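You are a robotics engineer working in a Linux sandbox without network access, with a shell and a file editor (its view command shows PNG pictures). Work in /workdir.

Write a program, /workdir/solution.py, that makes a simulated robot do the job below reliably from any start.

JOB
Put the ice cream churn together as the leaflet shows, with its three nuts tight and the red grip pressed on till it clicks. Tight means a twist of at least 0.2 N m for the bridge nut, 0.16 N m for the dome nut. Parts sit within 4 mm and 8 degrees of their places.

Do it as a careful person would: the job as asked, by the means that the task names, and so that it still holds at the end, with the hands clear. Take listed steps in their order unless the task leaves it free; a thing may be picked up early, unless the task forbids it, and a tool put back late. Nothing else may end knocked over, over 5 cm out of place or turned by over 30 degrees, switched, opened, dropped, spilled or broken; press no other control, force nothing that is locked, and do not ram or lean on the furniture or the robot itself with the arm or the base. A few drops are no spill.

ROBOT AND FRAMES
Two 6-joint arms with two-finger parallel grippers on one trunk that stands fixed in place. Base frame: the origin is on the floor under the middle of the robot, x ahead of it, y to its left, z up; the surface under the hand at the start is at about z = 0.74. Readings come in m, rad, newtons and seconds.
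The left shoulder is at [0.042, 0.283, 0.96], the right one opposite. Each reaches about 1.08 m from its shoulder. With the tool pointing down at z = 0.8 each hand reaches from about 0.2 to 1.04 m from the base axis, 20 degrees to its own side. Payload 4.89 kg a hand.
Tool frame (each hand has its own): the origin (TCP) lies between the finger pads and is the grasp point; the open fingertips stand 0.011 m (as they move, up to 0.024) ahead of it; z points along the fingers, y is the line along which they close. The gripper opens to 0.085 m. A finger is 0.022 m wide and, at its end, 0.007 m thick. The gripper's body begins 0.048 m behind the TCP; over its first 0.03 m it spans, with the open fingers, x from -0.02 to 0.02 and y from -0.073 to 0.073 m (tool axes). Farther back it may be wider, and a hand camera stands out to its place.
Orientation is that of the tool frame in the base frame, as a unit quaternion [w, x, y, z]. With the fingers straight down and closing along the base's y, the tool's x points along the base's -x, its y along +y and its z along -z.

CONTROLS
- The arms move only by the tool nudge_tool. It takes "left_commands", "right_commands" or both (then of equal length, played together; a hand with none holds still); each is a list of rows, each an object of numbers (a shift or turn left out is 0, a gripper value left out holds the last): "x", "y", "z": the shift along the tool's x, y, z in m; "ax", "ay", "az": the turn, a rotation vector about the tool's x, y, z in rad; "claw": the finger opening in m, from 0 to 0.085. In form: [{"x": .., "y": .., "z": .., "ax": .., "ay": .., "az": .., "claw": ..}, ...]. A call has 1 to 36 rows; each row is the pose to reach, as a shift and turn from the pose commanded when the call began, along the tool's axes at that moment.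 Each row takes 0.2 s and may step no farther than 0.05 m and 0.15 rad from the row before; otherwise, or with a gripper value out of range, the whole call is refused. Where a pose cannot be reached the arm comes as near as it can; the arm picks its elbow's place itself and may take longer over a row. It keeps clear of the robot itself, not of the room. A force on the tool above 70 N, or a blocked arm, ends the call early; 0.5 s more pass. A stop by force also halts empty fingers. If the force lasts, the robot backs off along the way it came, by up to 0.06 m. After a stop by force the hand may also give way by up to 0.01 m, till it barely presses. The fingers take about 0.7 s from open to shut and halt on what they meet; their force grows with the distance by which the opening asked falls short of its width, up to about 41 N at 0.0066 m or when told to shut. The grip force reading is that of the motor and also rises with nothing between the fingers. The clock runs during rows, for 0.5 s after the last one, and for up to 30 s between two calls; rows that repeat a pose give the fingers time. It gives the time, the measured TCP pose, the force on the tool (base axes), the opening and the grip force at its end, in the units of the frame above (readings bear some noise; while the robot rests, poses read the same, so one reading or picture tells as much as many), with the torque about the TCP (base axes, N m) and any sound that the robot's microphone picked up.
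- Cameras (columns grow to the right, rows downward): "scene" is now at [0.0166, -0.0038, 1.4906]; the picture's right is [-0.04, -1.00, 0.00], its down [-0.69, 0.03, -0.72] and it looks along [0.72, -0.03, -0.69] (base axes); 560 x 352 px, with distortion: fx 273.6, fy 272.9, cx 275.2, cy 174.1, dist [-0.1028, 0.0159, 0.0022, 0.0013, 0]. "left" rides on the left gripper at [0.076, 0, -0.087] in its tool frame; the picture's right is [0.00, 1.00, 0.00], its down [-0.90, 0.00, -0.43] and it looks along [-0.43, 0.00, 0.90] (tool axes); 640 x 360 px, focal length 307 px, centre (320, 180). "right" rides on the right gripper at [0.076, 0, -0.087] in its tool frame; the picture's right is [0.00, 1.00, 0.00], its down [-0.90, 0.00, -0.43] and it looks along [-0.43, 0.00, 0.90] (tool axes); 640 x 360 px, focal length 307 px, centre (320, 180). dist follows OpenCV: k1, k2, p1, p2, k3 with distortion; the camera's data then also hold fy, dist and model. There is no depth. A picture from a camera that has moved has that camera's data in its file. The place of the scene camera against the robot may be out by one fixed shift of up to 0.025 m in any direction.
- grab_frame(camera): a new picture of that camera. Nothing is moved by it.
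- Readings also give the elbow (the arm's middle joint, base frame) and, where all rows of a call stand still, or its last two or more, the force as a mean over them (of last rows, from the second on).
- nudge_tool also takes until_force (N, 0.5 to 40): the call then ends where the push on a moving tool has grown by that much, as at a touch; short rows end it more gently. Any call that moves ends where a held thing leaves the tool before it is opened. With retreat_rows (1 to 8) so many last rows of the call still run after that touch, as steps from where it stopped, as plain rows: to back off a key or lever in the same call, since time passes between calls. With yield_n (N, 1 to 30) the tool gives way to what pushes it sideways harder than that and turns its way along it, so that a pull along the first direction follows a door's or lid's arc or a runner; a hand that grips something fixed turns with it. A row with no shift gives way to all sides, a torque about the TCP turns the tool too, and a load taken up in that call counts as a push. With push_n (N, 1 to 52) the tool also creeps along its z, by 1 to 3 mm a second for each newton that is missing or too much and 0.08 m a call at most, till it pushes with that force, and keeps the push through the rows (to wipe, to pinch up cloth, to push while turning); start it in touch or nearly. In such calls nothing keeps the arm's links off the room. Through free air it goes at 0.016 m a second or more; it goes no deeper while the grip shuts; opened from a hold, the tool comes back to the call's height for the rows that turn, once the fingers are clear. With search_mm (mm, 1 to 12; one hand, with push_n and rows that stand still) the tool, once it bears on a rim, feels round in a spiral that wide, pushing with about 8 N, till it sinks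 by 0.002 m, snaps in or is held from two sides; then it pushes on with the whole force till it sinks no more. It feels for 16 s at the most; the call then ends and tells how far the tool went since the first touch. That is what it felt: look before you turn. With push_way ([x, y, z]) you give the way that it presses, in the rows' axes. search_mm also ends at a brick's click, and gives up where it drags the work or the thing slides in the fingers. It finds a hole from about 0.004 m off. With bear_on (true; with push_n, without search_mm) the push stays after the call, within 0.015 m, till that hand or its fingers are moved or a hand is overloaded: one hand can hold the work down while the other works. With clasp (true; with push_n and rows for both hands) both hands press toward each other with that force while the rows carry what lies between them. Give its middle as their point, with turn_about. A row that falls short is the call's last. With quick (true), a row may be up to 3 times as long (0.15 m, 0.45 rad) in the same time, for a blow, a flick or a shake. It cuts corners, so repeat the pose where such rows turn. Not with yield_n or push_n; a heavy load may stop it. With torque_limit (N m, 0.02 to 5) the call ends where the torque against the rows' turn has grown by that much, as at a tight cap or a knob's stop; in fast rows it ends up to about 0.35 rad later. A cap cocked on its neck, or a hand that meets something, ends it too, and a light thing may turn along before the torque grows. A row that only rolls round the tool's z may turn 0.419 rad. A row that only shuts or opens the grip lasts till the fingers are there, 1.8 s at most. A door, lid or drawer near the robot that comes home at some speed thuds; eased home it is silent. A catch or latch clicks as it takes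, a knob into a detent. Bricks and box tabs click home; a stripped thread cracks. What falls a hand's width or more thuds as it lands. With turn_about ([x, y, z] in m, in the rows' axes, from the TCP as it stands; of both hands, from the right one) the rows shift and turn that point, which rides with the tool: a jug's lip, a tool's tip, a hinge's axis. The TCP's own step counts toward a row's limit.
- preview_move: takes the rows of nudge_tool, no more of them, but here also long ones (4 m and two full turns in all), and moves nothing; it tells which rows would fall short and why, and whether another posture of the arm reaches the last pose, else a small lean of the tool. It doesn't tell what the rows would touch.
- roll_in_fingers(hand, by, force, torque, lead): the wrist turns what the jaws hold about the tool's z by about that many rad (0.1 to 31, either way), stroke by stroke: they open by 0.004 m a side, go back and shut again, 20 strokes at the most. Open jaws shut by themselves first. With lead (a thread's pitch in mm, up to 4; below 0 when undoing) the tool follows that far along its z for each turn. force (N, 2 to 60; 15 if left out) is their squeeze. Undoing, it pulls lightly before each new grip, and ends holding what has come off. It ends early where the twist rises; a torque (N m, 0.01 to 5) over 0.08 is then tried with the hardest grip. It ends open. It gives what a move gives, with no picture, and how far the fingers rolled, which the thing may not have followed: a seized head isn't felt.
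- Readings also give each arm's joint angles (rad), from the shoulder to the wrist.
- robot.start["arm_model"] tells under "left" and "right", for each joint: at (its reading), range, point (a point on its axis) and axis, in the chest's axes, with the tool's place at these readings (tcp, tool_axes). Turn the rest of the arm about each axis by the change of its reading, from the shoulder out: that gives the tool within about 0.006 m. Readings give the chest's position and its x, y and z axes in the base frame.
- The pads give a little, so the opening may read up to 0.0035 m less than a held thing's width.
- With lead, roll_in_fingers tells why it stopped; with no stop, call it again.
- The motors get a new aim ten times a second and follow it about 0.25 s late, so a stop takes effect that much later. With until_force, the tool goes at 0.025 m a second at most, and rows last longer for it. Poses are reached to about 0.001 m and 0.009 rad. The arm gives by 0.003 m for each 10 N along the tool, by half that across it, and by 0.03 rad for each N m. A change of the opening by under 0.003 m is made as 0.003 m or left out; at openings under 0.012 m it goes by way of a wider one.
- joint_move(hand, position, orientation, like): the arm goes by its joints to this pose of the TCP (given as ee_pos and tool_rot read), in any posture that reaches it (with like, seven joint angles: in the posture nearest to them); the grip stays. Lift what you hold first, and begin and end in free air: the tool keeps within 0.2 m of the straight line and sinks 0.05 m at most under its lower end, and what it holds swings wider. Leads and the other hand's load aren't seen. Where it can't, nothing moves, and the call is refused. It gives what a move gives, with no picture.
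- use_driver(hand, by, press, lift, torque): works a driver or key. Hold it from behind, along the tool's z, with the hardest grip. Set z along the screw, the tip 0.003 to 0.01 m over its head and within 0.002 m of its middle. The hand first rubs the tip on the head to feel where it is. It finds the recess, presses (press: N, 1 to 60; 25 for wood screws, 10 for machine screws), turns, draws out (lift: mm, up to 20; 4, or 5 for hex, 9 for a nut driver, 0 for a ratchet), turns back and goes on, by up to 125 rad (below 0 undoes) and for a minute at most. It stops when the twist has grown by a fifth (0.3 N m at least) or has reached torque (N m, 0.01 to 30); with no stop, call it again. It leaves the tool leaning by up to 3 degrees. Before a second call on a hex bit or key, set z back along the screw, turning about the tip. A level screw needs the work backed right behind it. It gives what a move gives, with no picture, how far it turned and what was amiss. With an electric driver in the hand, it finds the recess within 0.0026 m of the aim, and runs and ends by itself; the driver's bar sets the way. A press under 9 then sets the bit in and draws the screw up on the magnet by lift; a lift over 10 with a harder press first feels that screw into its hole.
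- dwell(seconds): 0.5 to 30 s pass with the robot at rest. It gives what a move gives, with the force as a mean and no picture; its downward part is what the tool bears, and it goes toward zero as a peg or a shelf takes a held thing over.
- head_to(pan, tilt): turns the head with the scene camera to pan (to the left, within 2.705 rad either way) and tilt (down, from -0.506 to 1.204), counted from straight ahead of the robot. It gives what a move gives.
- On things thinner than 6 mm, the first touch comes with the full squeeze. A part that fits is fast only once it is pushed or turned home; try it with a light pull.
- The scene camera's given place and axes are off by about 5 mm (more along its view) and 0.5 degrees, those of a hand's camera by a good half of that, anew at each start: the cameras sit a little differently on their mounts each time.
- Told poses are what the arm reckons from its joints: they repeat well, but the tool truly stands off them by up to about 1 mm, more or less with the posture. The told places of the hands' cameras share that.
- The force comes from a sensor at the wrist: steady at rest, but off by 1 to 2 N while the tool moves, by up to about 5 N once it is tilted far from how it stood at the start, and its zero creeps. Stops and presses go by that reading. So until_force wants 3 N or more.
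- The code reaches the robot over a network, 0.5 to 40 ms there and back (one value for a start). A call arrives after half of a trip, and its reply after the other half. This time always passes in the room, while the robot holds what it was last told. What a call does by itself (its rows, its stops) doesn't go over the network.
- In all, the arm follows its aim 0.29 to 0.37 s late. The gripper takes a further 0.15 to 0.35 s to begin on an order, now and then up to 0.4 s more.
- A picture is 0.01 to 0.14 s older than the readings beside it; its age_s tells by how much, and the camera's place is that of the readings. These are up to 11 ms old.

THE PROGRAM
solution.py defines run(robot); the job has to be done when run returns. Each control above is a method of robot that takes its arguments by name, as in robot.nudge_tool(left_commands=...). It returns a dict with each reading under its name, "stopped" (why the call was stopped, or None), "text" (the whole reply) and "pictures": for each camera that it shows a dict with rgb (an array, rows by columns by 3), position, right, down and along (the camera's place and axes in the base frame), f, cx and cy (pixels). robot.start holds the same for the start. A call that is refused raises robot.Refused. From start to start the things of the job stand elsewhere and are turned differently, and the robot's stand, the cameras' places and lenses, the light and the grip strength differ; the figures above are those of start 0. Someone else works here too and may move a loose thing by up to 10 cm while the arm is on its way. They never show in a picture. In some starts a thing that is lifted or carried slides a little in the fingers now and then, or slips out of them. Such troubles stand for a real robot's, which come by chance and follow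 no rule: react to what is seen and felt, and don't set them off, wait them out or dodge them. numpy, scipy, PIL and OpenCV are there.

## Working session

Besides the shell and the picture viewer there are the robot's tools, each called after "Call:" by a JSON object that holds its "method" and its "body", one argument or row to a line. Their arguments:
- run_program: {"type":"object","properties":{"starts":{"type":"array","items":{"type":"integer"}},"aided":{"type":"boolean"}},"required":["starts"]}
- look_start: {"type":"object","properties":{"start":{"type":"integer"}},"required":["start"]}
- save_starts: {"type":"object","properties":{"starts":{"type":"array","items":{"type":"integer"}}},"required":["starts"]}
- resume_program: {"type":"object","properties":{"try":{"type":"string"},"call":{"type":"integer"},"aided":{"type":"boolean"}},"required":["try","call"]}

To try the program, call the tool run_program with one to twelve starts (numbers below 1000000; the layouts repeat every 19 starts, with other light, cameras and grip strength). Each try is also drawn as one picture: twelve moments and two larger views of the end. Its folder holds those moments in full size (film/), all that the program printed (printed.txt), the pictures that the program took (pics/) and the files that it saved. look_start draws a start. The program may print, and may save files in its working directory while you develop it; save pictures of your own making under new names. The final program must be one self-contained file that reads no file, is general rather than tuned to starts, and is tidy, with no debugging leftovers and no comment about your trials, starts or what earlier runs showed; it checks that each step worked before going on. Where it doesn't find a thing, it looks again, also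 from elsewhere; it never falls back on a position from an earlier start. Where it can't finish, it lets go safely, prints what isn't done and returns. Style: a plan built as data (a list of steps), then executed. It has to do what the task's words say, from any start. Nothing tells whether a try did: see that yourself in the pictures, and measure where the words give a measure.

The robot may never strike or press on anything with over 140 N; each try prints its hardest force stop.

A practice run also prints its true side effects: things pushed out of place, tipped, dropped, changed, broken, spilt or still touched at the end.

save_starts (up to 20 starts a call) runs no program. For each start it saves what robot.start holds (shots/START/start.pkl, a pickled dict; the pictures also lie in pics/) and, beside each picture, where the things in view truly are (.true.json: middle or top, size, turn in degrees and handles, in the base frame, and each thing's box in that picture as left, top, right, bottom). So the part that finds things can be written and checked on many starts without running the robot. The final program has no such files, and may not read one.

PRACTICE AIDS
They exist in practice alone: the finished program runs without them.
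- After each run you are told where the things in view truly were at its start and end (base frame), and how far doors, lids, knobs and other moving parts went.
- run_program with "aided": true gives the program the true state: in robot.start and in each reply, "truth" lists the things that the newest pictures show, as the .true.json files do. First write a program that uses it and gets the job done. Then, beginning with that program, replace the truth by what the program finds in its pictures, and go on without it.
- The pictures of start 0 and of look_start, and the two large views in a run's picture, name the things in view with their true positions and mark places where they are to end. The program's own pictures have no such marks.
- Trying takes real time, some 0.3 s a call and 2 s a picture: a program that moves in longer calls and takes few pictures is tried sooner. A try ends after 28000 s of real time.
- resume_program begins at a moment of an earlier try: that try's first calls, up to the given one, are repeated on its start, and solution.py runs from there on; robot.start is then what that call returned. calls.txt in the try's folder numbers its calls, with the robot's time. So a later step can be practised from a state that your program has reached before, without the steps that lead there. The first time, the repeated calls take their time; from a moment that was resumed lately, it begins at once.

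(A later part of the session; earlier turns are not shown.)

```bash
cd /workdir; cat src/50_world.py src/60_find.py
```

```text
# ----------------------------------------------------------------------------- what stands where


class Trouble(Exception):
    """Something did not work out; the step may be tried again."""


class Thing:
    """Something on the table, with the room to keep round it. A held thing rides with its hand."""

    def __init__(self, kind, T, margin=3 * MM, shape=None):
        self.kind, self.T, self.margin = kind, T, margin
        self.shape = shape or SHAPES[kind]
        self.lost = self.fitted = self.fast = False
        self.home = None

    @contextlib.contextmanager
    def as_if_at(self, T):
        now, self.T = self.T, T
        try:
            yield
        finally:
            self.T = now

    @property
    def centre(self):
        return carry(self.T, self.shape.centre)

    @property
    def skin(self):
        return carry(self.T, self.shape.skin)


def gap_from_above(points, others):
    return float(cKDTree(others[:, :2]).query(points[:, :2])[0].min())


class World:
    def __init__(self):
        self.things = []
        self.table = np.eye(4)

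    def all(self, *kinds):
        return [thing for thing in self.things if thing.kind in kinds]

    def loose(self, *kinds):
        """The parts that are yet to be fitted."""
        return [thing for thing in self.all(*(kinds or GRASPS)) if not thing.fitted]

    def solids(self, skip=()):
        return [(t.shape, t.T) for t in self.things if t not in skip]

    def room(self, balls, skip=(), within=0.03):
        """The least room that each set of balls (..., n, 4) has from the table, what borders it, and the things."""
        flat = balls.reshape(-1, 4)
        points, radii = flat[:, :3], flat[:, 3]
        ahead, left, up = carry(inverse(self.table), points).T
        walls = [up, TABLE_DEPTH - ahead, TABLE_WIDTH / 2 + 0.01 + left, np.maximum(TABLE_WIDTH / 2 + 0.1 - left, up - 0.25)]
        room = np.minimum(np.min(walls, 0) - radii, within)
        for thing in self.things:
            if thing not in skip:
                near = np.flatnonzero(((points - thing.centre) ** 2).sum(1) < (thing.shape.radius + radii + within) ** 2)
                if len(near):
                    gaps = thing.shape.distance(carry(inverse(thing.T), points[near]), within + radii[near].max())
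                    room[near] = np.minimum(room[near], gaps - radii[near] - thing.margin)
        return room.reshape(balls.shape[:-1]).min(-1)

    def free_spots(self, thing, lane=()):
        """Flat places where a thing may be set down, clear of all else and of a lane; the handiest first."""
        spots = grid_over(self.table, np.arange(0.07, 0.4, 0.02), np.arange(-0.42, 0.5, 0.02)).reshape(-1, 3)
        size = thing.shape.radius + 6 * MM
        usable = carry(inverse(self.table), spots)[:, 0] > size + 0.03
        for board in self.all("board"):
            inside = (board.shape.points.max(0) - np.abs(carry(inverse(board.T), spots)))[:, :2].min(1)
            spots[inside > 0, 2] = BOARD
            usable &= np.abs(inside) > size
        clutter = np.vstack([t.skin for t in self.things if t is not thing and t.kind != "board"] + list(lane))
        gaps = cKDTree(clutter[:, :2]).query(spots[:, :2])[0] - size
        stretch = np.min([np.linalg.norm((spots - shoulder(side))[:, :2], axis=1) for side in SIDE], 0)
        cost = 0.4 * np.maximum(stretch, 0.6) + 0.08 * np.linalg.norm(spots - thing.centre, axis=1) - np.minimum(gaps, 0.09)
        chosen = []
        for i in np.argsort(cost):
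            if usable[i] and gaps[i] > 0.025 and all(np.linalg.norm(spots[i] - spot) > 0.07 for spot in chosen):
                chosen.append(spots[i])
        return chosen[:6]


# ----------------------------------------------------------------------------- moving a hand

ROW_SHIFT, ROW_TURN, CALL_ROWS = 0.045, 0.135, 36
TRAVEL_ROOM, ARM_GAP = 0.018, 0.015


def straight(A, B, step=ROW_SHIFT, spin=ROW_TURN):
    distance, angle = apart(A, B)
    count = max(1, int(np.ceil(max(distance / step, angle / spin))))
    return [blend(A, B, (i + 1) / count) for i in range(count)]


def with_halves(poses):
    return np.array([T for A, B in zip(poses, poses[1:]) for T in (blend(A, B, 0.5), B)])


@functools.cache
def facings(slope):
    """Camera orientations that look down at the given slope, from all sides and at all rolls."""
    angles = np.arange(12) * np.pi / 6
    return np.array([frame(0, -np.cos(slope) * level(bearing) - np.sin(slope) * Z, level(bearing + np.pi / 2)) @ turn(Z, roll)
                     for bearing in angles + slope for roll in angles])


def read_pose(reply, side):
    w, x, y, z = reply[side + "_tool_rot"]
    return pose(reply[side + "_ee_pos"], Rotation.from_quat([x, y, z, w]).as_matrix())


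class Hand:
    """One arm: where it is told to be (aim), where it is (tool), and what it holds (load, at `hold` in tool axes)."""

    def __init__(self, robot, side, world):
        self.robot, self.side, self.world = robot, side, world
        self.reply = robot.start
        self.mount = NOMINAL_MOUNT
        self.other = None
        self.load = self.hold = self.held_width = None
        self.aim = self.tool
        self.home = frame((0.43, 0.3 * SIDE[side], 1.15), -Z, -X)
        self.random = np.random.default_rng(0)

    @property
    def tool(self):
        return read_pose(self.reply, self.side)

    @property
    def opening(self):
        return float(np.clip(self.reply[self.side + "_grip_width"], 0, WIDE_OPEN))

    @property
    def force(self):
        return np.array(self.reply[self.side + "_force"])

    @property
    def joints(self):
        return np.delete(self.reply[self.side + "_joint angles"], 2)

    def take_reply(self, reply, aim=None):
        """Take in new readings. The aim, which cannot be read, is kept near the tool."""
        self.reply = reply
        on_track = aim is not None and np.less(apart(aim, self.tool), (0.002, 0.02)).all()
        self.aim = blend(aim, self.tool, 0.25) if on_track else self.tool
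        if self.load:
            thing = self.load
            thing.T = self.tool @ self.hold
            if self.opening < max(0.4 * self.held_width, self.held_width - 6 * MM):
                self.load, thing.lost = None, True
                thing.T = lifted(thing.T, TABLE - lowest(thing.kind, thing.T))
                log("LOST", extras(reply))
                raise Trouble(f"the {thing.kind} has slipped out of the fingers")

    def play(self, poses, claw=None, **options):
        """Send the tool through the poses. Returns why it stopped early, or None."""
        poses = list(poses)
        while poses:
            steps = [inverse(self.aim) @ T for T in poses[:CALL_ROWS]]
            count = next((i for i, D in enumerate(steps) if i and np.linalg.norm(rotvec(D)) > 2.8), len(steps))
            rows = [dict(zip(("x", "y", "z", "ax", "ay", "az"), np.r_[D[:3, 3], rotvec(D)].tolist())) for D in steps[:count]]
            if claw is not None:
                rows = [dict(row, claw=float(np.clip(claw, 0, WIDE_OPEN))) for row in rows]
            reply = self.robot.nudge_tool(**{self.side + "_commands": rows}, **options)
            tool, aim = read_pose(reply, self.side), poses[count - 1]
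            if reply["stopped"]:
                aim = pose(tool[:3, 3], min(poses[:count], key=lambda T: apart(T, tool))[:3, :3])
            self.take_reply(reply, None if "push_n" in options else aim)
            if reply["stopped"]:
                return reply["stopped"]
            poses = poses[count:]
        return None

    def line(self, T, step=ROW_SHIFT, claw=None, **options):
        return self.play(straight(self.aim, T, step) + [T], claw, **options)

    def set_fingers(self, opening):
        return self.play([self.aim] * 2, claw=opening)

    def snap(self):
        return Shot(self.robot.grab_frame(camera=self.side)["pictures"][self.side], self, self.opening)

    def balls(self, tool, q, opening=None):
        gripper = gripper_balls(round((self.opening if opening is None else opening) / MM))
        return np.vstack([placed(tool, gripper), arm_balls(self.side, q)])

    def rooms(self, tools, opening=None, skip=(), loaded=True):
        """The room that arm, gripper and load have along a run of tool poses; below zero if the arm can't follow it."""
        tools = np.reshape(tools, (-1, 4, 4))
        joints = joints_for(self.side, tools)
        if not np.isfinite(joints).all() or np.abs(np.diff(joints, axis=0)).max(initial=0) > 0.8:
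            return np.full(len(tools), -1.0)
        balls = np.array([self.balls(T, q, opening) for T, q in zip(tools, joints)])
        if self.load and loaded:
            skin = np.column_stack([carry(self.hold, self.load.shape.skin), np.full(len(self.load.shape.skin), MM)])
            balls = np.concatenate([balls, [placed(T, skin) for T in tools]], 1)
        return self.world.room(balls, (*skip, self.load))

    def room(self, tools, opening=None, skip=(), loaded=True):
        return float(self.rooms(tools, opening, skip, loaded).min())

    def gap_to_other(self, tools):
        theirs = self.other.balls(self.other.tool, self.other.joints)
        theirs = theirs[theirs[:, 3] > 5 * MM]
        mine = np.vstack([self.balls(T, joints_for(self.side, T)) for T in tools])
        mine = mine[mine[:, 3] > 5 * MM]
        return (np.linalg.norm(mine[:, None, :3] - theirs[:, :3], axis=-1) - mine[:, 3:] - theirs[:, 3]).min()

    def leg(self, A, B, by_joints, step):
        """Poses from A to B; the wrist turns as its joints allow."""
        qa, qb = joints_for(self.side, [A, B])
        if not np.isfinite(qa).all():
            qa = self.joints
        count = 1
        while True:
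            shares = (np.arange(count) + 1) / count
            poses = [arm_chain(self.side, qa + s * (qb - qa))[2] for s in shares]
            if not by_joints:
                poses = [pose(A[:3, 3] + s * (B[:3, 3] - A[:3, 3]), T[:3, :3]) for s, T in zip(shares, poses)]
            worst = max(max(d / step, a / ROW_TURN) for d, a in map(apart, [A] + poses, poses))
            if worst <= 1:
                return poses
            count = max(count + 1, int(count * worst))

    def raised(self, T, height):
        """A pose over T, drawn toward the shoulder as far as needed to be within reach."""
        inward = unit((shoulder(self.side) - T[:3, 3]) * (1, 1, 0))
        for pull in np.arange(0, 0.3, 0.02):
            via = moved(T, max(0.0, height - T[2, 3]) * Z + pull * inward)
            if reachable(self.side, via):
                return via
        return T

    def detours(self, goal):
        yield []
        for height in (0.9, 0.97, 1.04, 1.12, 1.2):
            up, over = self.raised(self.aim, height), self.raised(goal, height)
            yield from ([up], [over], [up, over])
        for _ in range(80):
            vias = [moved(T, self.random.normal((0, 0, 0.1), (0.07, 0.07, 0.06))) for T in (self.aim, goal)]
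            if reachable(self.side, vias).all():
                yield vias

    def route(self, goal, opening=None, step=ROW_SHIFT):
        """A way to the goal that has ample room, but for its ends where these are cramped."""
        ends = [(T[:3, 3], self.room(T, opening) - MM) for T in (self.aim, goal)]
        known = {}

        def is_clear(tools):
            wanted = [max(room, -0.02) + 0.25 * np.linalg.norm(tools[:, :3, 3] - end, axis=1) for end, room in ends]
            return (self.rooms(tools, opening) > np.minimum(np.min(wanted, 0), TRAVEL_ROOM)).all()

        def clear_leg(A, B):
            key = A.tobytes() + B.tobytes()
            if key not in known:
                legs = (self.leg(A, B, by_joints, step) for by_joints in (False, True))
                known[key] = next((leg for leg in legs if is_clear(with_halves([A] + leg))), None)
            return known[key]

        for vias in self.detours(goal):
            stops = [self.aim, *vias, goal]
            if all(clear_leg(A, B) for A, B in zip(stops, stops[1:])):
                legs = [clear_leg(A, B) for A, B in zip(stops, stops[1:])]
                return [T for leg in legs for T in leg + leg[-1:]]
        raise Trouble(f"the {self.side} hand finds no free way")

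    def travel(self, goal, claw=None):
        """Go to a pose by a free way, with the other arm out of it."""
        if not reachable(self.side, goal):
            raise Trouble(f"the {self.side} hand can't reach there")
        opening = self.opening if claw is None else max(claw, self.opening)
        poses = self.route(goal, opening, 0.03 if self.load else ROW_SHIFT)
        if self.gap_to_other(poses[::-3]) < 4 * ARM_GAP:
            self.other.park()
        self.go(poses, claw)

    def go(self, poses, claw=None):
        stopped = self.play(poses, claw)
        if stopped:
            raise Trouble(f"the {self.side} hand was stopped on its way: {stopped}")
        if apart(self.tool, poses[-1])[0] > 0.01:
            raise Trouble(f"the {self.side} hand fell short of its goal")

    def park(self):
        if apart(self.tool, self.home)[0] > 0.02:
            self.go(self.route(self.home))

    def viewpoints(self, target, distance, slopes):
        """Reachable tool poses from which the camera faces the target, with their lines of sight."""
        cameras = np.concatenate([facings(slope) for slope in slopes])
        sights = -cameras[:, :3, 2]
        cameras[:, :3, 3] = target + distance * sights
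        tools = cameras @ inverse(self.mount)
        good = reachable(self.side, tools)
        return tools[good], sights[good]

    def effort(self, tools):
        """How much joint travel, and how much reaching across the body, the poses take."""
        q = joints_for(self.side, tools)
        return np.abs(q - self.joints) @ (1.0, 1.0, 0.5, 0.4, 0.4, 0.25) + 25 * np.maximum(0, q[..., 0] - 0.6)

    def view(self, target, distance, seen=(), slopes=(0.7, 0.9, 1.1, 1.3), skip=(), spread=0.8):
        """Take a picture of a place from a direction unlike those it was seen from."""
        for extra in (0.0, 0.04, 0.09, 0.16, 0.25):
            tools, sights = self.viewpoints(target, distance + extra, slopes)
            if not len(tools):
                continue
            cost = self.effort(tools) + 2 * np.abs(np.arcsin(sights[:, 2]) - 1.0)
            for shot in seen:
                cost += 12 * np.maximum(0, spread - np.arccos(np.clip(sights @ unit(shot.camera[:3, 3] - target), -1, 1)))
            for shape, T in self.world.solids(skip):
                cost += 6 * (depth_of(shape.solids, carry(inverse(T), target), sights @ T[:3, :3]) < distance)
            for i in np.argsort(cost)[:60]:
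                if cost[i] < cost.min() + 2 + 20 * extra and self.room(tools[i], WIDE_OPEN) > 0.022:
                    self.travel(tools[i], WIDE_OPEN)
                    return self.snap()
        raise Trouble(f"the {self.side} hand finds no place to look from")


# ----------------------------------------------------------------------------- finding things


def grid_over(T, xs, ys):
    return carry(T, np.stack(np.broadcast_arrays(xs[:, None], ys[None], 0.0), -1))


def find_table(shots):
    """The pose of the middle of the table's front edge, x pointing over the table, and how well it shows."""
    cell, band = 0.01, 4
    xs, ys = np.arange(0.25, 1.45, cell), np.arange(-1.1, 1.1, cell)
    top = np.pad(np.ones((50, round(TABLE_WIDTH / cell)), np.float32), ((band, 0), (band, band)))
    border = top - cv2.blur(top, (2 * band + 1,) * 2, borderType=cv2.BORDER_REPLICATE)
    sides = grain_of(np.dstack([255 * top] * 3))[..., 0]
    best = (-np.inf, None)
    for yaw in np.radians(np.arange(-90, 90.1, 1.5)):
        T = shift(z=TABLE) @ turn(Z, yaw)
        grid, score = grid_over(T, xs, ys), 0
        for shot in shots:
            runs = grain_of(shot.plan(shot.smooth, grid))[..., 0] * cv2.erode(shot.plan(shot.clear_view(), grid), None)
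            score += cv2.matchTemplate(shot.plan(shot.mask("grey"), grid), border, cv2.TM_CCORR) / border.clip(0).sum()
            score += cv2.matchTemplate(runs, sides, cv2.TM_CCORR) / np.abs(sides).sum()
        row, column = np.unravel_index(score.argmax(), score.shape)
        if score.max() > best[0]:
            best = score.max(), T @ shift(xs[row + band] - cell / 2, ys[column + band] + (TABLE_WIDTH - cell) / 2)
    return best[1], best[0] / len(shots)


def lying(*degrees, about=X):
    return [turn(about, np.radians(d)) for d in degrees]


UPRIGHT = [np.eye(4)]
# The ways a thing can rest, each with the turn after which it looks the same and the steps in which that is tried.
RESTS = {
    "leaflet": [(R, 360, 60) for R in UPRIGHT],
    "board": [(R, 180, 45) for R in UPRIGHT],
    "tub": [(R, 180, 24) for R in UPRIGHT],
    "bridge": [(R, 180, 45) for R in lying(0, 90)],
    "pack": [(R, 180, 12) for R in lying(0, 90) + lying(90, about=Y)],
    "can": [(R, 0, 1) for R in UPRIGHT] + [(R, 360, 24) for R in lying(10, 90)],
    "ring": [(R, 0, 1) for R in lying(0, 180)],
    "lid": [(R, 0, 1) for R in lying(0, 180)],
    "dasher": [(R, 90, 8) for R in UPRIGHT] + [(R @ turn(Z, np.pi / 4), 360, 60) for R in lying(90)],
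    "crank": [(R, 360, 30) for R in lying(0, 90, -90, 150)],
    "grip": [(R, 0, 1) for R in lying(0, 180)] + [(R, 360, 16) for R in lying(88)],
    "nut": [(R, 0, 1) for R in lying(0, 180)] + [(R, 360, 10) for R in lying(43, 90)],
    "bush": [(R, 0, 1) for R in lying(0, 180)] + [(R, 360, 10) for R in lying(35, 90)],
    "dome": [(R, 0, 1) for R in lying(0, 180)] + [(R, 360, 8) for R in lying(30, 90, 135)],
    "spacer": [(R, 0, 1) for R in UPRIGHT] + [(R, 360, 8) for R in lying(35)] + [(R, 180, 6) for R in lying(90)],
}
SUPPORT = {"leaflet": TABLE, "board": TABLE, "tub": TABLE, "bridge": 0.754}


def set_on(shape, R, place):
    """The pose with orientation R whose middle is over a place and whose lowest point is at that place's height."""
    low = (shape.points @ R[2, :3]).min()
    return pose(np.subtract(place, (*(R[:2, :3] @ shape.centre), low)), R[:3, :3])


@functools.cache
def rest_poses(kind, way):
    R, period, count = RESTS[kind][way]
    return [set_on(SHAPES[kind], turn(Z, np.radians(period) * k / count) @ R, (0, 0, 0)) for k in range(count)]


CELL, LEVEL, MARGIN = 0.003, 0.008, 85


@functools.cache
def probes(kind, way, index):
    """Where a resting thing, seen from above, has edges and paint: cell, level and weight, by kind of map."""
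    shape, T = SHAPES[kind], rest_poses(kind, way)[index]
    points, along, out, paints, outline = shape.edges(carry(inverse(T), (0, 0, 2.0)), 2 * MM)
    points, along, out = carry(T, points), along @ T[:3, :3].T, out @ T[:3, :3].T
    rows = np.flatnonzero(np.abs(along[:, 2]) < 0.5)
    rows = rows[np.unique(np.linspace(0, len(rows) - 1, 70).astype(int))]
    normals = unit(along[rows, 1::-1] * (1, -1))
    normals *= np.where((normals * out[rows, :2]).sum(1) < 0, -1, 1)[:, None]
    levels = np.round((points[rows, 2] + SUPPORT.get(kind, 0.745) - TABLE) / LEVEL).astype(int)
    found = []
    for point, normal, level_, paint, rim in zip(points[rows, :2], normals, levels, paints[rows], outline[rows]):
        cells = np.round((point + np.outer((0, -3, 5), normal) * MM) / CELL).astype(int)
        across, slanted = doubled(normal[::-1]) / len(rows)
        found += [("across", level_, *cells[0], across), ("slanted", level_, *cells[0], slanted)]
        if paint and rim:
            share = 0.6 / (outline[rows] & (paints[rows] != "")).sum()
            found += [(paint, level_, *cells[1], share), (paint, level_, *cells[2], -0.7 * share)]
    if kind == "dasher" and lean(T) < 0.1:
        found += [("upright", level_, 0, 0, 0.15) for level_ in range(11, 22)]
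    return found


class PlanView:
    """Several pictures laid over one another as seen from above, level by level."""

    def __init__(self, shots, corner, length, width):
        self.shots, self.corner, self.maps = shots, corner, {}
        self.size = round(length / CELL), round(width / CELL)

    def layer(self, name, level_):
        if (name, level_) not in self.maps:
            fine = (np.arange(2 * count) / 2 - 0.25 for count in self.size)
            grid = grid_over(self.corner @ shift(z=level_ * LEVEL), *(CELL * steps for steps in fine))
            total = seen = 0
            for shot in self.shots:
                if name in PAINTS:
                    total += shot.plan(shot.mask(name), grid[::2, ::2])[..., None]
                    seen += shot.plan(shot.clear_view(), grid[::2, ::2])
                else:
                    shown = cv2.erode(shot.plan(shot.clear_view(), grid), np.ones((5, 5)))
                    runs = grain_of(shot.plan(shot.smooth, grid)) * shown[..., None]
                    runs = cv2.resize(runs, self.size[::-1], interpolation=cv2.INTER_AREA)
                    outward_ = unit(((grid[::2, ::2] - shot.camera[:3, 3]) @ self.corner[:3, :3])[..., 1::-1])
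                    upright = cv2.GaussianBlur(-(runs * doubled(outward_)).sum(-1), (0, 0), 1.2)
                    total += np.dstack([runs, upright.astype(np.float32)])
                    seen += shown[::2, ::2]
            for k, key in enumerate([name] if name in PAINTS else ["across", "slanted", "upright"]):
                self.maps[key, level_] = np.pad(cv2.GaussianBlur(total[..., k] / (seen + 0.5), (0, 0), 0.7), MARGIN)
        return self.maps[name, level_]

    def candidates(self, kind, way, taken, count):
        """The likeliest poses of a kind of thing that rests in a given way, away from the things given as taken."""
        rows, columns = self.size
        best, which = np.full(self.size, -1.0, np.float32), np.zeros(self.size, int)
        for index in range(len(rest_poses(kind, way))):
            votes = np.zeros(self.size, np.float32)
            for name, level_, i, j, weight in probes(kind, way, index):
                window = self.layer(name, level_)[MARGIN + i:MARGIN + i + rows, MARGIN + j:MARGIN + j + columns]
                cv2.scaleAdd(window, float(weight), votes, votes)
            which[votes > best] = index
            best = np.maximum(best, votes)
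        for shape, T in taken:
            cells = carry(inverse(self.corner) @ T, shape.skin)[:, 1::-1] / CELL
            cv2.fillConvexPoly(best, cv2.convexHull(np.round(cells).astype(np.int32)), -1)
        found = []
        for _ in range(count):
            i, j = np.unravel_index(best.argmax(), self.size)
            height = SUPPORT.get(kind, 0.745) - TABLE
            found.append((float(best[i, j]), self.corner @ shift(i * CELL, j * CELL, height) @ rest_poses(kind, way)[which[i, j]]))
            cv2.circle(best, (int(j), int(i)), int(np.clip(SHAPES[kind].radius / 2 / CELL, 4, 10)), -1, -1)
        return found


LOOSE = stiffness((0.01, 0.01, 0.004), (0.15, 0.15, 0.3))
FLAT = stiffness((0.02, 0.02, 0.0003), (0.0005, 0.0005, 0.3))


def lowest(kind, T):
    return float(carry(T, SHAPES[kind].points)[:, 2].min())


def about(point, R):
    return pose(point) @ R @ pose(-np.asarray(point))


def sighting(kind, view, others, taken):
    """The pose at which a kind of thing best fits the view's pictures, and how well it does."""
    shape, always_flat = SHAPES[kind], SUPPORT.get(kind) == TABLE

    def tried(guess):
        T, matches = fit(shape, guess, view.shots, FLAT if always_flat else LOOSE, others, (12, 6, 3) if always_flat else (6, 3, 2))
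        resting = ramp(abs(lowest(kind, T) - BOARD), 0.022, 0.011)
        return agreement(matches, T) * resting * (0.85 if lean(T) > 2 else 1), T

    guesses = [guess for way in range(len(RESTS[kind])) for guess in view.candidates(kind, way, taken, 2)]
    least = 0.0 if kind == "dasher" else 0.55 * max(vote for vote, _ in guesses)
    score, T = max((tried(guess) for vote, guess in guesses if vote >= least), key=first, default=(0.0, None))
    if T is not None and lean(T) > 0.3:
        score, T = max((score, T), tried(about(carry(T, shape.centre), turn(Z, np.pi)) @ T), key=first)
    return score, T
```

```bash
cd /workdir; cat src/70_survey.py src/75_look.py src/80_grasp.py
```

```text
# ----------------------------------------------------------------------------- looking the table over


class Survey:
    """Picks views so that every part of the table's working area is seen from several sides."""

    def __init__(self, eyes):
        world = eyes.world
        self.cells = grid_over(world.table @ shift(z=0.02), np.arange(0.02, 0.6, 0.05), np.arange(-0.55, 0.56, 0.05)).reshape(-1, 3)
        targets = grid_over(world.table, np.arange(0.05, 0.5, 0.1), np.arange(-0.5, 0.51, 0.125)).reshape(-1, 3)
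        self.options = []
        for hand in eyes.hands:
            shot = Shot(eyes.robot.start["pictures"][hand.side], hand)
            tools = np.concatenate([hand.viewpoints(p, d, (1.1, 1.35))[0] for p in targets for d in (0.36, 0.44)])
            cameras = tools @ hand.mount
            offsets = self.cells - cameras[:, None, :3, 3]
            local = offsets @ cameras[:, :3, :3]
            pixels = local[..., :2] / np.maximum(local[..., 2:], 1e-3) * shot.focal + shot.middle
            shown = shot.inside(pixels, 15) * sample(shot.clear_view(), np.clip(pixels, -1, 2000))
            worth = shown * ramp(np.linalg.norm(offsets, axis=-1), 0.72, 0.45) * ramp(-unit(offsets)[..., 2], 0.5, 0.8)
            self.options.append((hand, tools, worth.astype(np.float32), np.ones(len(tools), bool)))
        self.need = np.ones(len(self.cells), np.float32)

    def look(self):
        while True:
            gains = [np.where(usable, worth @ self.need * (1 - 0.04 * hand.effort(tools)), -1.0)
                     for hand, tools, worth, usable in self.options]
            which = int(np.argmax([gain.max(initial=-1.0) for gain in gains]))
            hand, tools, worth, usable = self.options[which]
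            if not usable.any():
                raise Trouble("no new place is left to look from")
            for i in np.argsort(-gains[which])[:60]:
                if usable[i] and hand.room(tools[i], WIDE_OPEN) > 0.02:
                    usable &= np.linalg.norm(tools[:, :3, 3] - tools[i, :3, 3], axis=1) > 0.11
                    hand.travel(tools[i], WIDE_OPEN)
                    self.need *= 1 - 0.7 * worth[i]
                    return hand.snap()
                usable[i] = False


# ----------------------------------------------------------------------------- knowing where things are

STOCK = ("tub", "board", "board", "leaflet", "bridge", "lid", "ring", "pack", "pack", "pack", "pack", "can", "dasher",
         "crank", "grip", "bush", "dome", "spacer", "nut", "nut")
# The least score at which a thing counts as seen.
SURE = {"tub": 0.28, "board": 0.3, "leaflet": 0.3, "bridge": 0.4, "lid": 0.35, "ring": 0.3, "pack": 0.28, "can": 0.36,
        "dasher": 0.25, "crank": 0.36, "grip": 0.25, "bush": 0.3, "dome": 0.25, "spacer": 0.32, "nut": 0.24}


class Eyes:
    """Finds the things, and keeps the world's picture of them true."""

    def __init__(self, robot, world, hands):
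        self.robot, self.world, self.hands = robot, world, hands

    def find_table(self):
        pictures = self.robot.start["pictures"]
        scene = Shot(pictures["scene"])
        self.world.table, score = find_table([scene])
        for pan in (0.0, -0.7, 0.7):
            if score < 0.5:
                self.robot.head_to(pan=pan, tilt=0.75)
                other = Shot(self.robot.grab_frame(camera="scene")["pictures"]["scene"])
                score, self.world.table, scene = max((score, self.world.table, scene), (*find_table([other])[::-1], other), key=first)
        return scene

    def survey(self):
        """Look the table over from above until every thing has been found."""
        world, scene = self.world, self.find_table()
        unseen = Shape([Block(rectangle(850, 1200, 425), 0, 195), Block(rectangle(350, 900, 650), 0, 290)])
        survey = Survey(self)
        shots = []
        for count in (9, 4, 4):
            world.things = [Thing("unseen", world.table, 0, unseen)]
            shots += [survey.look() for _ in range(count)]
            missing = self.take_stock(shots, scene)
            if not missing:
                return
        if {"tub", "board"} & set(missing):
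            raise Trouble("not found: " + ", ".join(missing))

    def take_stock(self, shots, scene):
        world, missing = self.world, []
        for hand in self.hands:
            hand.mount = NOMINAL_MOUNT
            own = [shot for shot in shots if shot.hand is hand]
            if own:
                centre_mount(hand, own[:3])
        world.table, world.things = find_table(shots)[0], []
        view = PlanView(shots, world.table @ shift(-0.03, -0.63), 0.72, 1.26)
        for kind in STOCK:
            back = PlanView(shots + [scene], world.table @ shift(0.42, -0.5), 0.4, 1.0)
            taken = world.solids(() if kind == "board" else world.all("board", "racks", "holders"))
            score, T = sighting(kind, back if kind == "leaflet" else view, world.solids(), taken)
            log("found", kind, round(score, 2))
            if score < SURE[kind]:
                missing.append(kind)
                continue
            world.things.append(Thing(kind, squared_up(kind, T), {"board": 0, "leaflet": 0.01}.get(kind, 3 * MM)))
            if kind == "board":
                T = T @ turn(Z, np.pi * (T[:3, 0] @ world.table[:3, 0] < 0))
                fixture = max("racks", "holders", key=lambda k: agreement(matches_for(SHAPES[k], T, shots, 2), T))
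                world.things.append(Thing(fixture, T, MM))
            if kind == "leaflet":
                self.calibrate(shots, world.all("tub", "board"))
        return missing

    def calibrate(self, shots, landmarks):
        for hand in self.hands:
            own = [shot for shot in shots if shot.hand is hand]
            if own:
                calibrate(hand, own, [(thing.shape, thing.T) for thing in landmarks])

    def nearest_hand(self, point):
        return min(self.hands, key=lambda hand: np.linalg.norm(point - shoulder(hand.side)))

    def views(self, hand, target, distance, count=2, skip=()):
        shots = []
        for _ in range(count):
            shots.append(hand.view(target, distance, shots, skip=skip))
        return shots

    def search(self, thing, shots, around, span):
        """Look for a thing in a square round a place."""
        view = PlanView(shots, shift(around[0] - span, around[1] - span, TABLE), 2 * span, 2 * span)
        flat = self.world.all("board", "racks", "holders")
        return sighting(thing.kind, view, self.world.solids([thing]), self.world.solids([thing, *flat]))

    def refit(self, thing, shots):
        """Fit a loose thing closely. One that is seen to lie flat is taken to lie quite flat."""
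        others = self.world.solids([thing])
        T, matches = fit(thing.shape, thing.T, shots, stiffness(0.004, 0.15), others, (4, 2, 1.5))
        score = agreement(matches, T)
        upward = max(np.vstack([T[:3, :3].T, -T[:3, :3].T]), key=lambda axis: axis[2])
        if angle_between(upward, Z) < 0.2 and (thing.kind in TURNS or abs(T[2, 2]) > 0.9):
            levelling = turn(unit(np.cross(upward, Z)), angle_between(upward, Z))
            guess = about(carry(T, thing.shape.centre), levelling) @ T
            flat, matches = fit(thing.shape, guess, shots, stiffness(0.004, (0.0005, 0.0005, 0.15)), others, (2, 1.5))
            if agreement(matches, flat) > 0.9 * score:
                T, score = flat, agreement(matches, flat)
        thing.T = squared_up(thing.kind, T)
        return score

    def look_closely(self, thing):
        """Fit a loose thing at or next to its known place. Returns the pictures, or None if it is not there."""
        shots = self.views(self.nearest_hand(thing.centre), thing.centre, 0.15 + thing.shape.radius, skip=[thing])
        score, T = self.search(thing, shots, thing.centre, 0.024 + thing.shape.radius / 4)
        before = thing.T
        known = self.refit(thing, shots)
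        if score > 1.1 * known:
            thing.T = T
            known = self.refit(thing, shots)
        log("locate", thing.kind, round(score, 2), round(known, 2), thing.centre, round(np.degrees(lean(thing.T))), round(lowest(thing.kind, thing.T), 4))
        thing.lost = known < SURE[thing.kind]
        if thing.lost:
            thing.T = before
        return None if thing.lost else shots

    def look_around(self, thing, span):
        """Look for a lost thing near where it was, keeping clear of wherever it may be; with no span, all over the table."""
        world, around = self.world, thing.centre
        tall = min(2 * thing.shape.radius, 0.18) / MM
        unseen = Thing("unseen", shift(*around[:2], TABLE), 0, Shape([rod(100 + tall / 2, 0, tall)]))
        world.things.append(unseen)
        try:
            if span:
                shots = self.views(self.nearest_hand(around), around, 0.2 + span / 2, 2 + int(span / 0.15), [unseen, thing])
            else:
                survey = Survey(self)
                shots = [survey.look() for _ in range(10)]
        finally:
            world.things.remove(unseen)
        score, T = self.search(thing, shots, around, span) if span else self.search(thing, shots, carry(world.table, 0.3 * X), 0.65)
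        log("search", thing.kind, span, round(score, 2))
        if score > SURE[thing.kind]:
            thing.T = T
        return score > SURE[thing.kind]

    def locate(self, thing, spans=(0.18, 0.35, None)):
        """Look at a loose thing closely, and ever more widely if it is not where it was. Returns the close pictures."""
        shots = None if thing.lost else self.look_closely(thing)
        for span in spans:
            shots = shots or self.look_around(thing, span) and self.look_closely(thing)
        if not shots:
            raise Trouble(f"the {thing.kind} is not to be seen")
        for other in self.world.loose():
            if other is not thing and gap_from_above(other.skin, thing.skin) < 0.15:
                T, matches = fit(other.shape, other.T, shots, stiffness(0.003, 0.05), self.world.solids([other]), (4, 2))
                shown = max((len(match) / match.total for match in matches), default=0)
                if shown > 0.5 and agreement(matches, T) < 0.8 * SURE[other.kind]:
                    log("neighbour", other.kind, round(shown, 2), round(agreement(matches, T), 2))
        return shots

    def hunt(self, kind):
        """Look all over the table for a part that has not been seen yet."""
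        thing = Thing(kind, self.world.table @ shift(0.7))
        thing.lost = True
        self.locate(thing, [None])
        self.world.things.append(thing)
        return thing

    def measure_tub(self):
        """Measure the tub from all sides, and by it how the cameras sit."""
        tub, shots = self.world.all("tub")[0], []
        for hand in self.hands:
            if np.linalg.norm(tub.centre - shoulder(hand.side)) < 0.95:
                shots += self.views(hand, tub.centre, 0.25, 3, [tub])
        tub.T = fit(tub.shape, tub.T, shots, FLAT, (), (12, 6, 3))[0]
        self.calibrate(shots, [tub])
        tub.T, matches = fit(tub.shape, tub.T, shots, stiffness((0.003, 0.003, 0.001), (0.0005, 0.0005, 0.02)), (), (2, 1.5))
        tub.margin = 0
        log("tub", agreement(matches, tub.T), tub.T[:3, 3], [step_between(NOMINAL_MOUNT, h.mount) * 1e3 for h in self.hands])
        if agreement(matches, tub.T) < SURE["tub"]:
            self.locate(tub)
            raise Trouble("the tub was not where it was expected")

    def remeasure(self, thing, shots, skip=()):
        """Fit anew a part of the work, which may have given a little."""
        tilt = 0.02 if thing.kind in ("dasher", "crank") else 0.002
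        prior = stiffness((0.0015, 0.0015, 0.001), (tilt, tilt, 0.02 if thing.kind in TURNS else 1e-4))
        T, matches = fit(thing.shape, thing.T, shots, prior, self.world.solids([thing, *skip]), (4, 2, 1.5))
        log("seat", thing.kind, round(agreement(matches, T), 2), step_between(thing.T, T) * 1e3, T[:3, 3])
        thing.T = T

    def confirm(self, hand, thing, place):
        """See that a part which was let go sits at its place."""
        thing.T, shots = place, [hand.snap()]
        shots.append(hand.view(thing.centre, 0.13 + thing.shape.radius, shots, skip=[thing]))
        prior = stiffness((0.002, 0.002, 0.004), (0.04, 0.04, 0.05 if thing.kind in TURNS else 1e-4))
        T, matches = fit(thing.shape, place, shots, prior, self.world.solids([thing]), (6, 3, 1.5))
        score, (distance, angle) = agreement(matches, T), apart(*(A @ pose(thing.shape.centre) for A in (T, place)))
        log("confirm", thing.kind, round(score, 2), step_between(place, T) * 1e3, round(distance * 1e3, 1), round(np.degrees(angle), 1))
        if score < 0.6 * SURE[thing.kind] or distance > 0.0045 or angle > 0.14:
            log("DOUBT")
        thing.T = pose(T[:3, 3], place[:3, :3]) if thing.kind not in ("pack", "dasher") else place


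# ----------------------------------------------------------------------------- choosing a grasp

DOWN = frame(0, -Z, -X)
APPROACH, LIFT, FINGER_ROOM = 0.045, 0.03, 1.2 * MM


@dataclass(frozen=True)
class Grasp:
    at: np.ndarray
    width: float
    cost: float


def pinches(point, width, depths, most_lean, axes=(np.eye(4),), cost=0.0):
    """Grasps that shut on a point of a part (mm) along the y of the given axes. They lean about that line by up to so
    many degrees, and the fingertips reach past the point by one of the depths, of which the first is the best."""
    found = []
    for base in axes:
        for slant in np.radians(np.arange(-most_lean, most_lean + 1, 15)):
            for roll in (0, np.pi):
                at = pose(np.multiply(point, MM)) @ base @ turn(Y, slant) @ DOWN @ turn(Z, roll)
                found += [Grasp(at @ shift(z=depth * MM - tip_ahead(width * MM)), width * MM, cost + 0.7 * rank)
                          for rank, depth in enumerate(depths)]
    return found


def spins(*degrees):
    return lying(*degrees, about=Z)


def by_the_ends(length, depths):
    return pinches((0, 0, length / 2), length, depths, 0, lying(90), 1.5)


# Grasps with which a part can be fitted, and those that are only good for moving it.
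GRASPS = {
    "can": pinches((0, 40.2, 92), 3.4, (12, 7), 60),
    "pack": pinches((0, 0, 84), 44, (9, 4, 0), 90, spins(90)),
    "dasher": (pinches((0, 0, 146), 10, (14, 9), 90, spins(0, 22.5, 45, 67.5))
               + pinches((0, 0, 122), 10, (12, 6), 90, spins(0, 22.5, 45, 67.5), 1.5)),
    "ring": pinches((0, 41.6, 10.5), 10.4, (8, 5, 3, 1), 45),
    "lid": pinches((0, 0, 18), 27.6, (6, 4, 1), 45),
    "bridge": pinches((0, 0, 5), 33.7, (8, 5, 3), 45),
    "nut": pinches((0, 0, 12.4), 27.2, (7, 4.5, 2), 90),
    "bush": pinches((0, 0, 14), 25.4, (4.5, 2, 0), 90),
    "spacer": pinches((0, 0, 6), 21, (4, 1.5, -1), 90),
    "crank": pinches((-2, 0, 6), 25, (4, 1.5, -1), 45),
    "dome": pinches((0, 0, 6), 23, (4, 1.5, -1), 90),
    "grip": pinches((0, 0, 27), 23.4, (10, 5, 2), 90),
}
SIDE_GRASPS = {
    "pack": (pinches((0, 0, 82), 17.6, (10, 4), 90) + pinches((0, 0, 47), 17.6, (10,), 45, lying(90, about=Y), 0.5)
             + pinches((0, 0, 47), 44, (6, 3), 45, [spins(90)[0] @ turn(Y, np.pi / 2)], 0.5)
             + pinches((0, 0, 47), 46, (1, -2), 45, [spins(90)[0] @ turn(Y, np.pi / 2) @ R for R in lying(12, -12)], 3)),
    "crank": (pinches((-CRANK_THROW, 0, 25), 6.4, (9, 5), 45, spins(0, 30, 60, 90, 120, 150), 0.5)
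              + pinches((-25, 0, 5.8), 11.6, (6, 3), 45, lying(90, -90), 0.5)
              + pinches((-2, 0, 6), 25, (4, 1.5), 45, lying(180), 0.5)),
    "grip": by_the_ends(39.6, (6, 3)), "nut": by_the_ends(17.8, (5, 2)), "bush": by_the_ends(20, (5, 2)),
    "spacer": by_the_ends(10.8, (6, 3)), "dome": by_the_ends(19.8, (6, 3)),
}
# How many turns about its axis leave a part as it was, and the parts that are also the same upside down.
TURNS = {"tub": 1, "pack": 2, "bridge": 2, "dasher": 4, "crank": 1}
ROUND_TURNS, REVERSIBLE = 24, ("pack", "bridge", "spacer")


def likenesses(kind):
    """The moves, in a part's own axes, after which it is as it was."""
    count = TURNS.get(kind, ROUND_TURNS)
    turns = [turn(Z, 2 * np.pi * k / count) for k in range(count)]
    flip = about(SHAPES[kind].centre, turn(X, np.pi))
    return np.array(turns + [flip @ T for T in turns if kind in REVERSIBLE])


def alike(kind, A, B):
    """Whether a part lies much the same at two poses."""
    middle = pose(SHAPES[kind].centre)
    return any(np.less(apart(A @ likeness @ middle, B @ middle), (0.04, 0.3)).all() for likeness in likenesses(kind))


def squared_up(kind, T):
    """The same pose of a part, right way up if it is reversible, and with its y axis level if it is round."""
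    if kind in REVERSIBLE and lean(T) > np.pi / 2:
        T = T @ likenesses(kind)[-1]
    if kind not in TURNS and 0.1 < lean(T) < 3:
        T = frame(T[:3, 3], T[:3, 2], Z)
    return T


def strain(side, tools):
    """How awkward tool poses are for an arm: stretched, across the body, wrist bent far or tool far from upright."""
    q = joints_for(side, tools)
    cost = (2.5 * ramp(q[..., 2], 1.0, 0.3) + 25 * np.maximum(0, q[..., 0] - 0.6) + 0.2 * np.abs(q[..., 5])
            + 2 * ramp(np.abs(q[..., 4] - np.pi / 2), 0.8, 1.3) + 1.2 * np.arccos(np.clip(-tools[..., 2, 2], -1, 1)) ** 2
            + np.abs(tools[..., 2, 1]))
    usable = (q[..., 2] > 0.4) & (np.abs(q[..., 5]) < 2.85) & (q[..., 0] < 0.85) & (np.abs(tools[..., 2, 1]) < 0.75)
    return np.where(usable, cost, np.inf)


def lifted(tools, height):
    tools = np.array(tools)
    tools[..., 2, 3] += height
    return tools


@dataclass(frozen=True)
class Move:
    """A way to carry a part: the hand, the grasp and its spare width, and the part's poses at both ends."""
    hand: Hand
    grasp: Grasp
    spare: float
    start: np.ndarray
    goal: np.ndarray


def room_to_grip(hand, tool, width, spare, rise, skip):
    """Whether open fingers can go in or out along the tool, and shut fingers up or down."""
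    along = [tool @ shift(z=-back) for back in (0, 0.008, 0.02, APPROACH)]
    upward = [lifted(tool, height) for height in np.linspace(0, rise, 2 + int(rise / 0.02))]
    return (hand.room(along, width + spare, loaded=False) > FINGER_ROOM
            and hand.room(upward, width, skip, loaded=False) > FINGER_ROOM)


def first_free(hand, thing, poses, costs, grasp, rise, spares):
    """The cheapest of a part's poses at which a grasp has room, and the spare width to open by; else None."""
    rows = np.argsort(costs)[:np.isfinite(costs).sum()]
    if not len(rows):
        return None
    balls = gripper_balls(round(grasp.width / MM))
    rooms = hand.world.room(np.array([placed(poses[i] @ grasp.at, balls) for i in rows]), [thing], 0.005)
    for spare in spares:
        for i in rows[rooms > FINGER_ROOM][:6]:
            with thing.as_if_at(poses[i]):
                if room_to_grip(hand, poses[i] @ grasp.at, grasp.width, spare, rise, [thing]):
                    return poses[i], spare
    return None


def plan_move(hands, thing, goals, rise, grasps):
    """The handiest way to take a part from where it lies to one of the goals, coming down from `rise` over it."""
    starts = thing.T @ likenesses(thing.kind)
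    options = []
    for hand in hands:
        for grasp in grasps:
            taking, putting = starts @ grasp.at, goals @ grasp.at
            pick = strain(hand.side, taking) + 0.5 * strain(hand.side, lifted(taking, LIFT))
            put = strain(hand.side, putting) + 0.5 * strain(hand.side, lifted(putting, rise))
            options.append((grasp.cost + pick.min() + put.min(initial=np.inf), hand, grasp, pick, put))
    for cost, hand, grasp, pick, put in sorted(options, key=first):
        if np.isinf(cost):
            break
        start = first_free(hand, thing, starts, pick, grasp, LIFT, (0.016, 0.008))
        goal = start and first_free(hand, thing, goals, put, grasp, rise, (0.007,))
        if goal:
            return Move(hand, grasp, start[1], start[0], goal[0])
    return None
```

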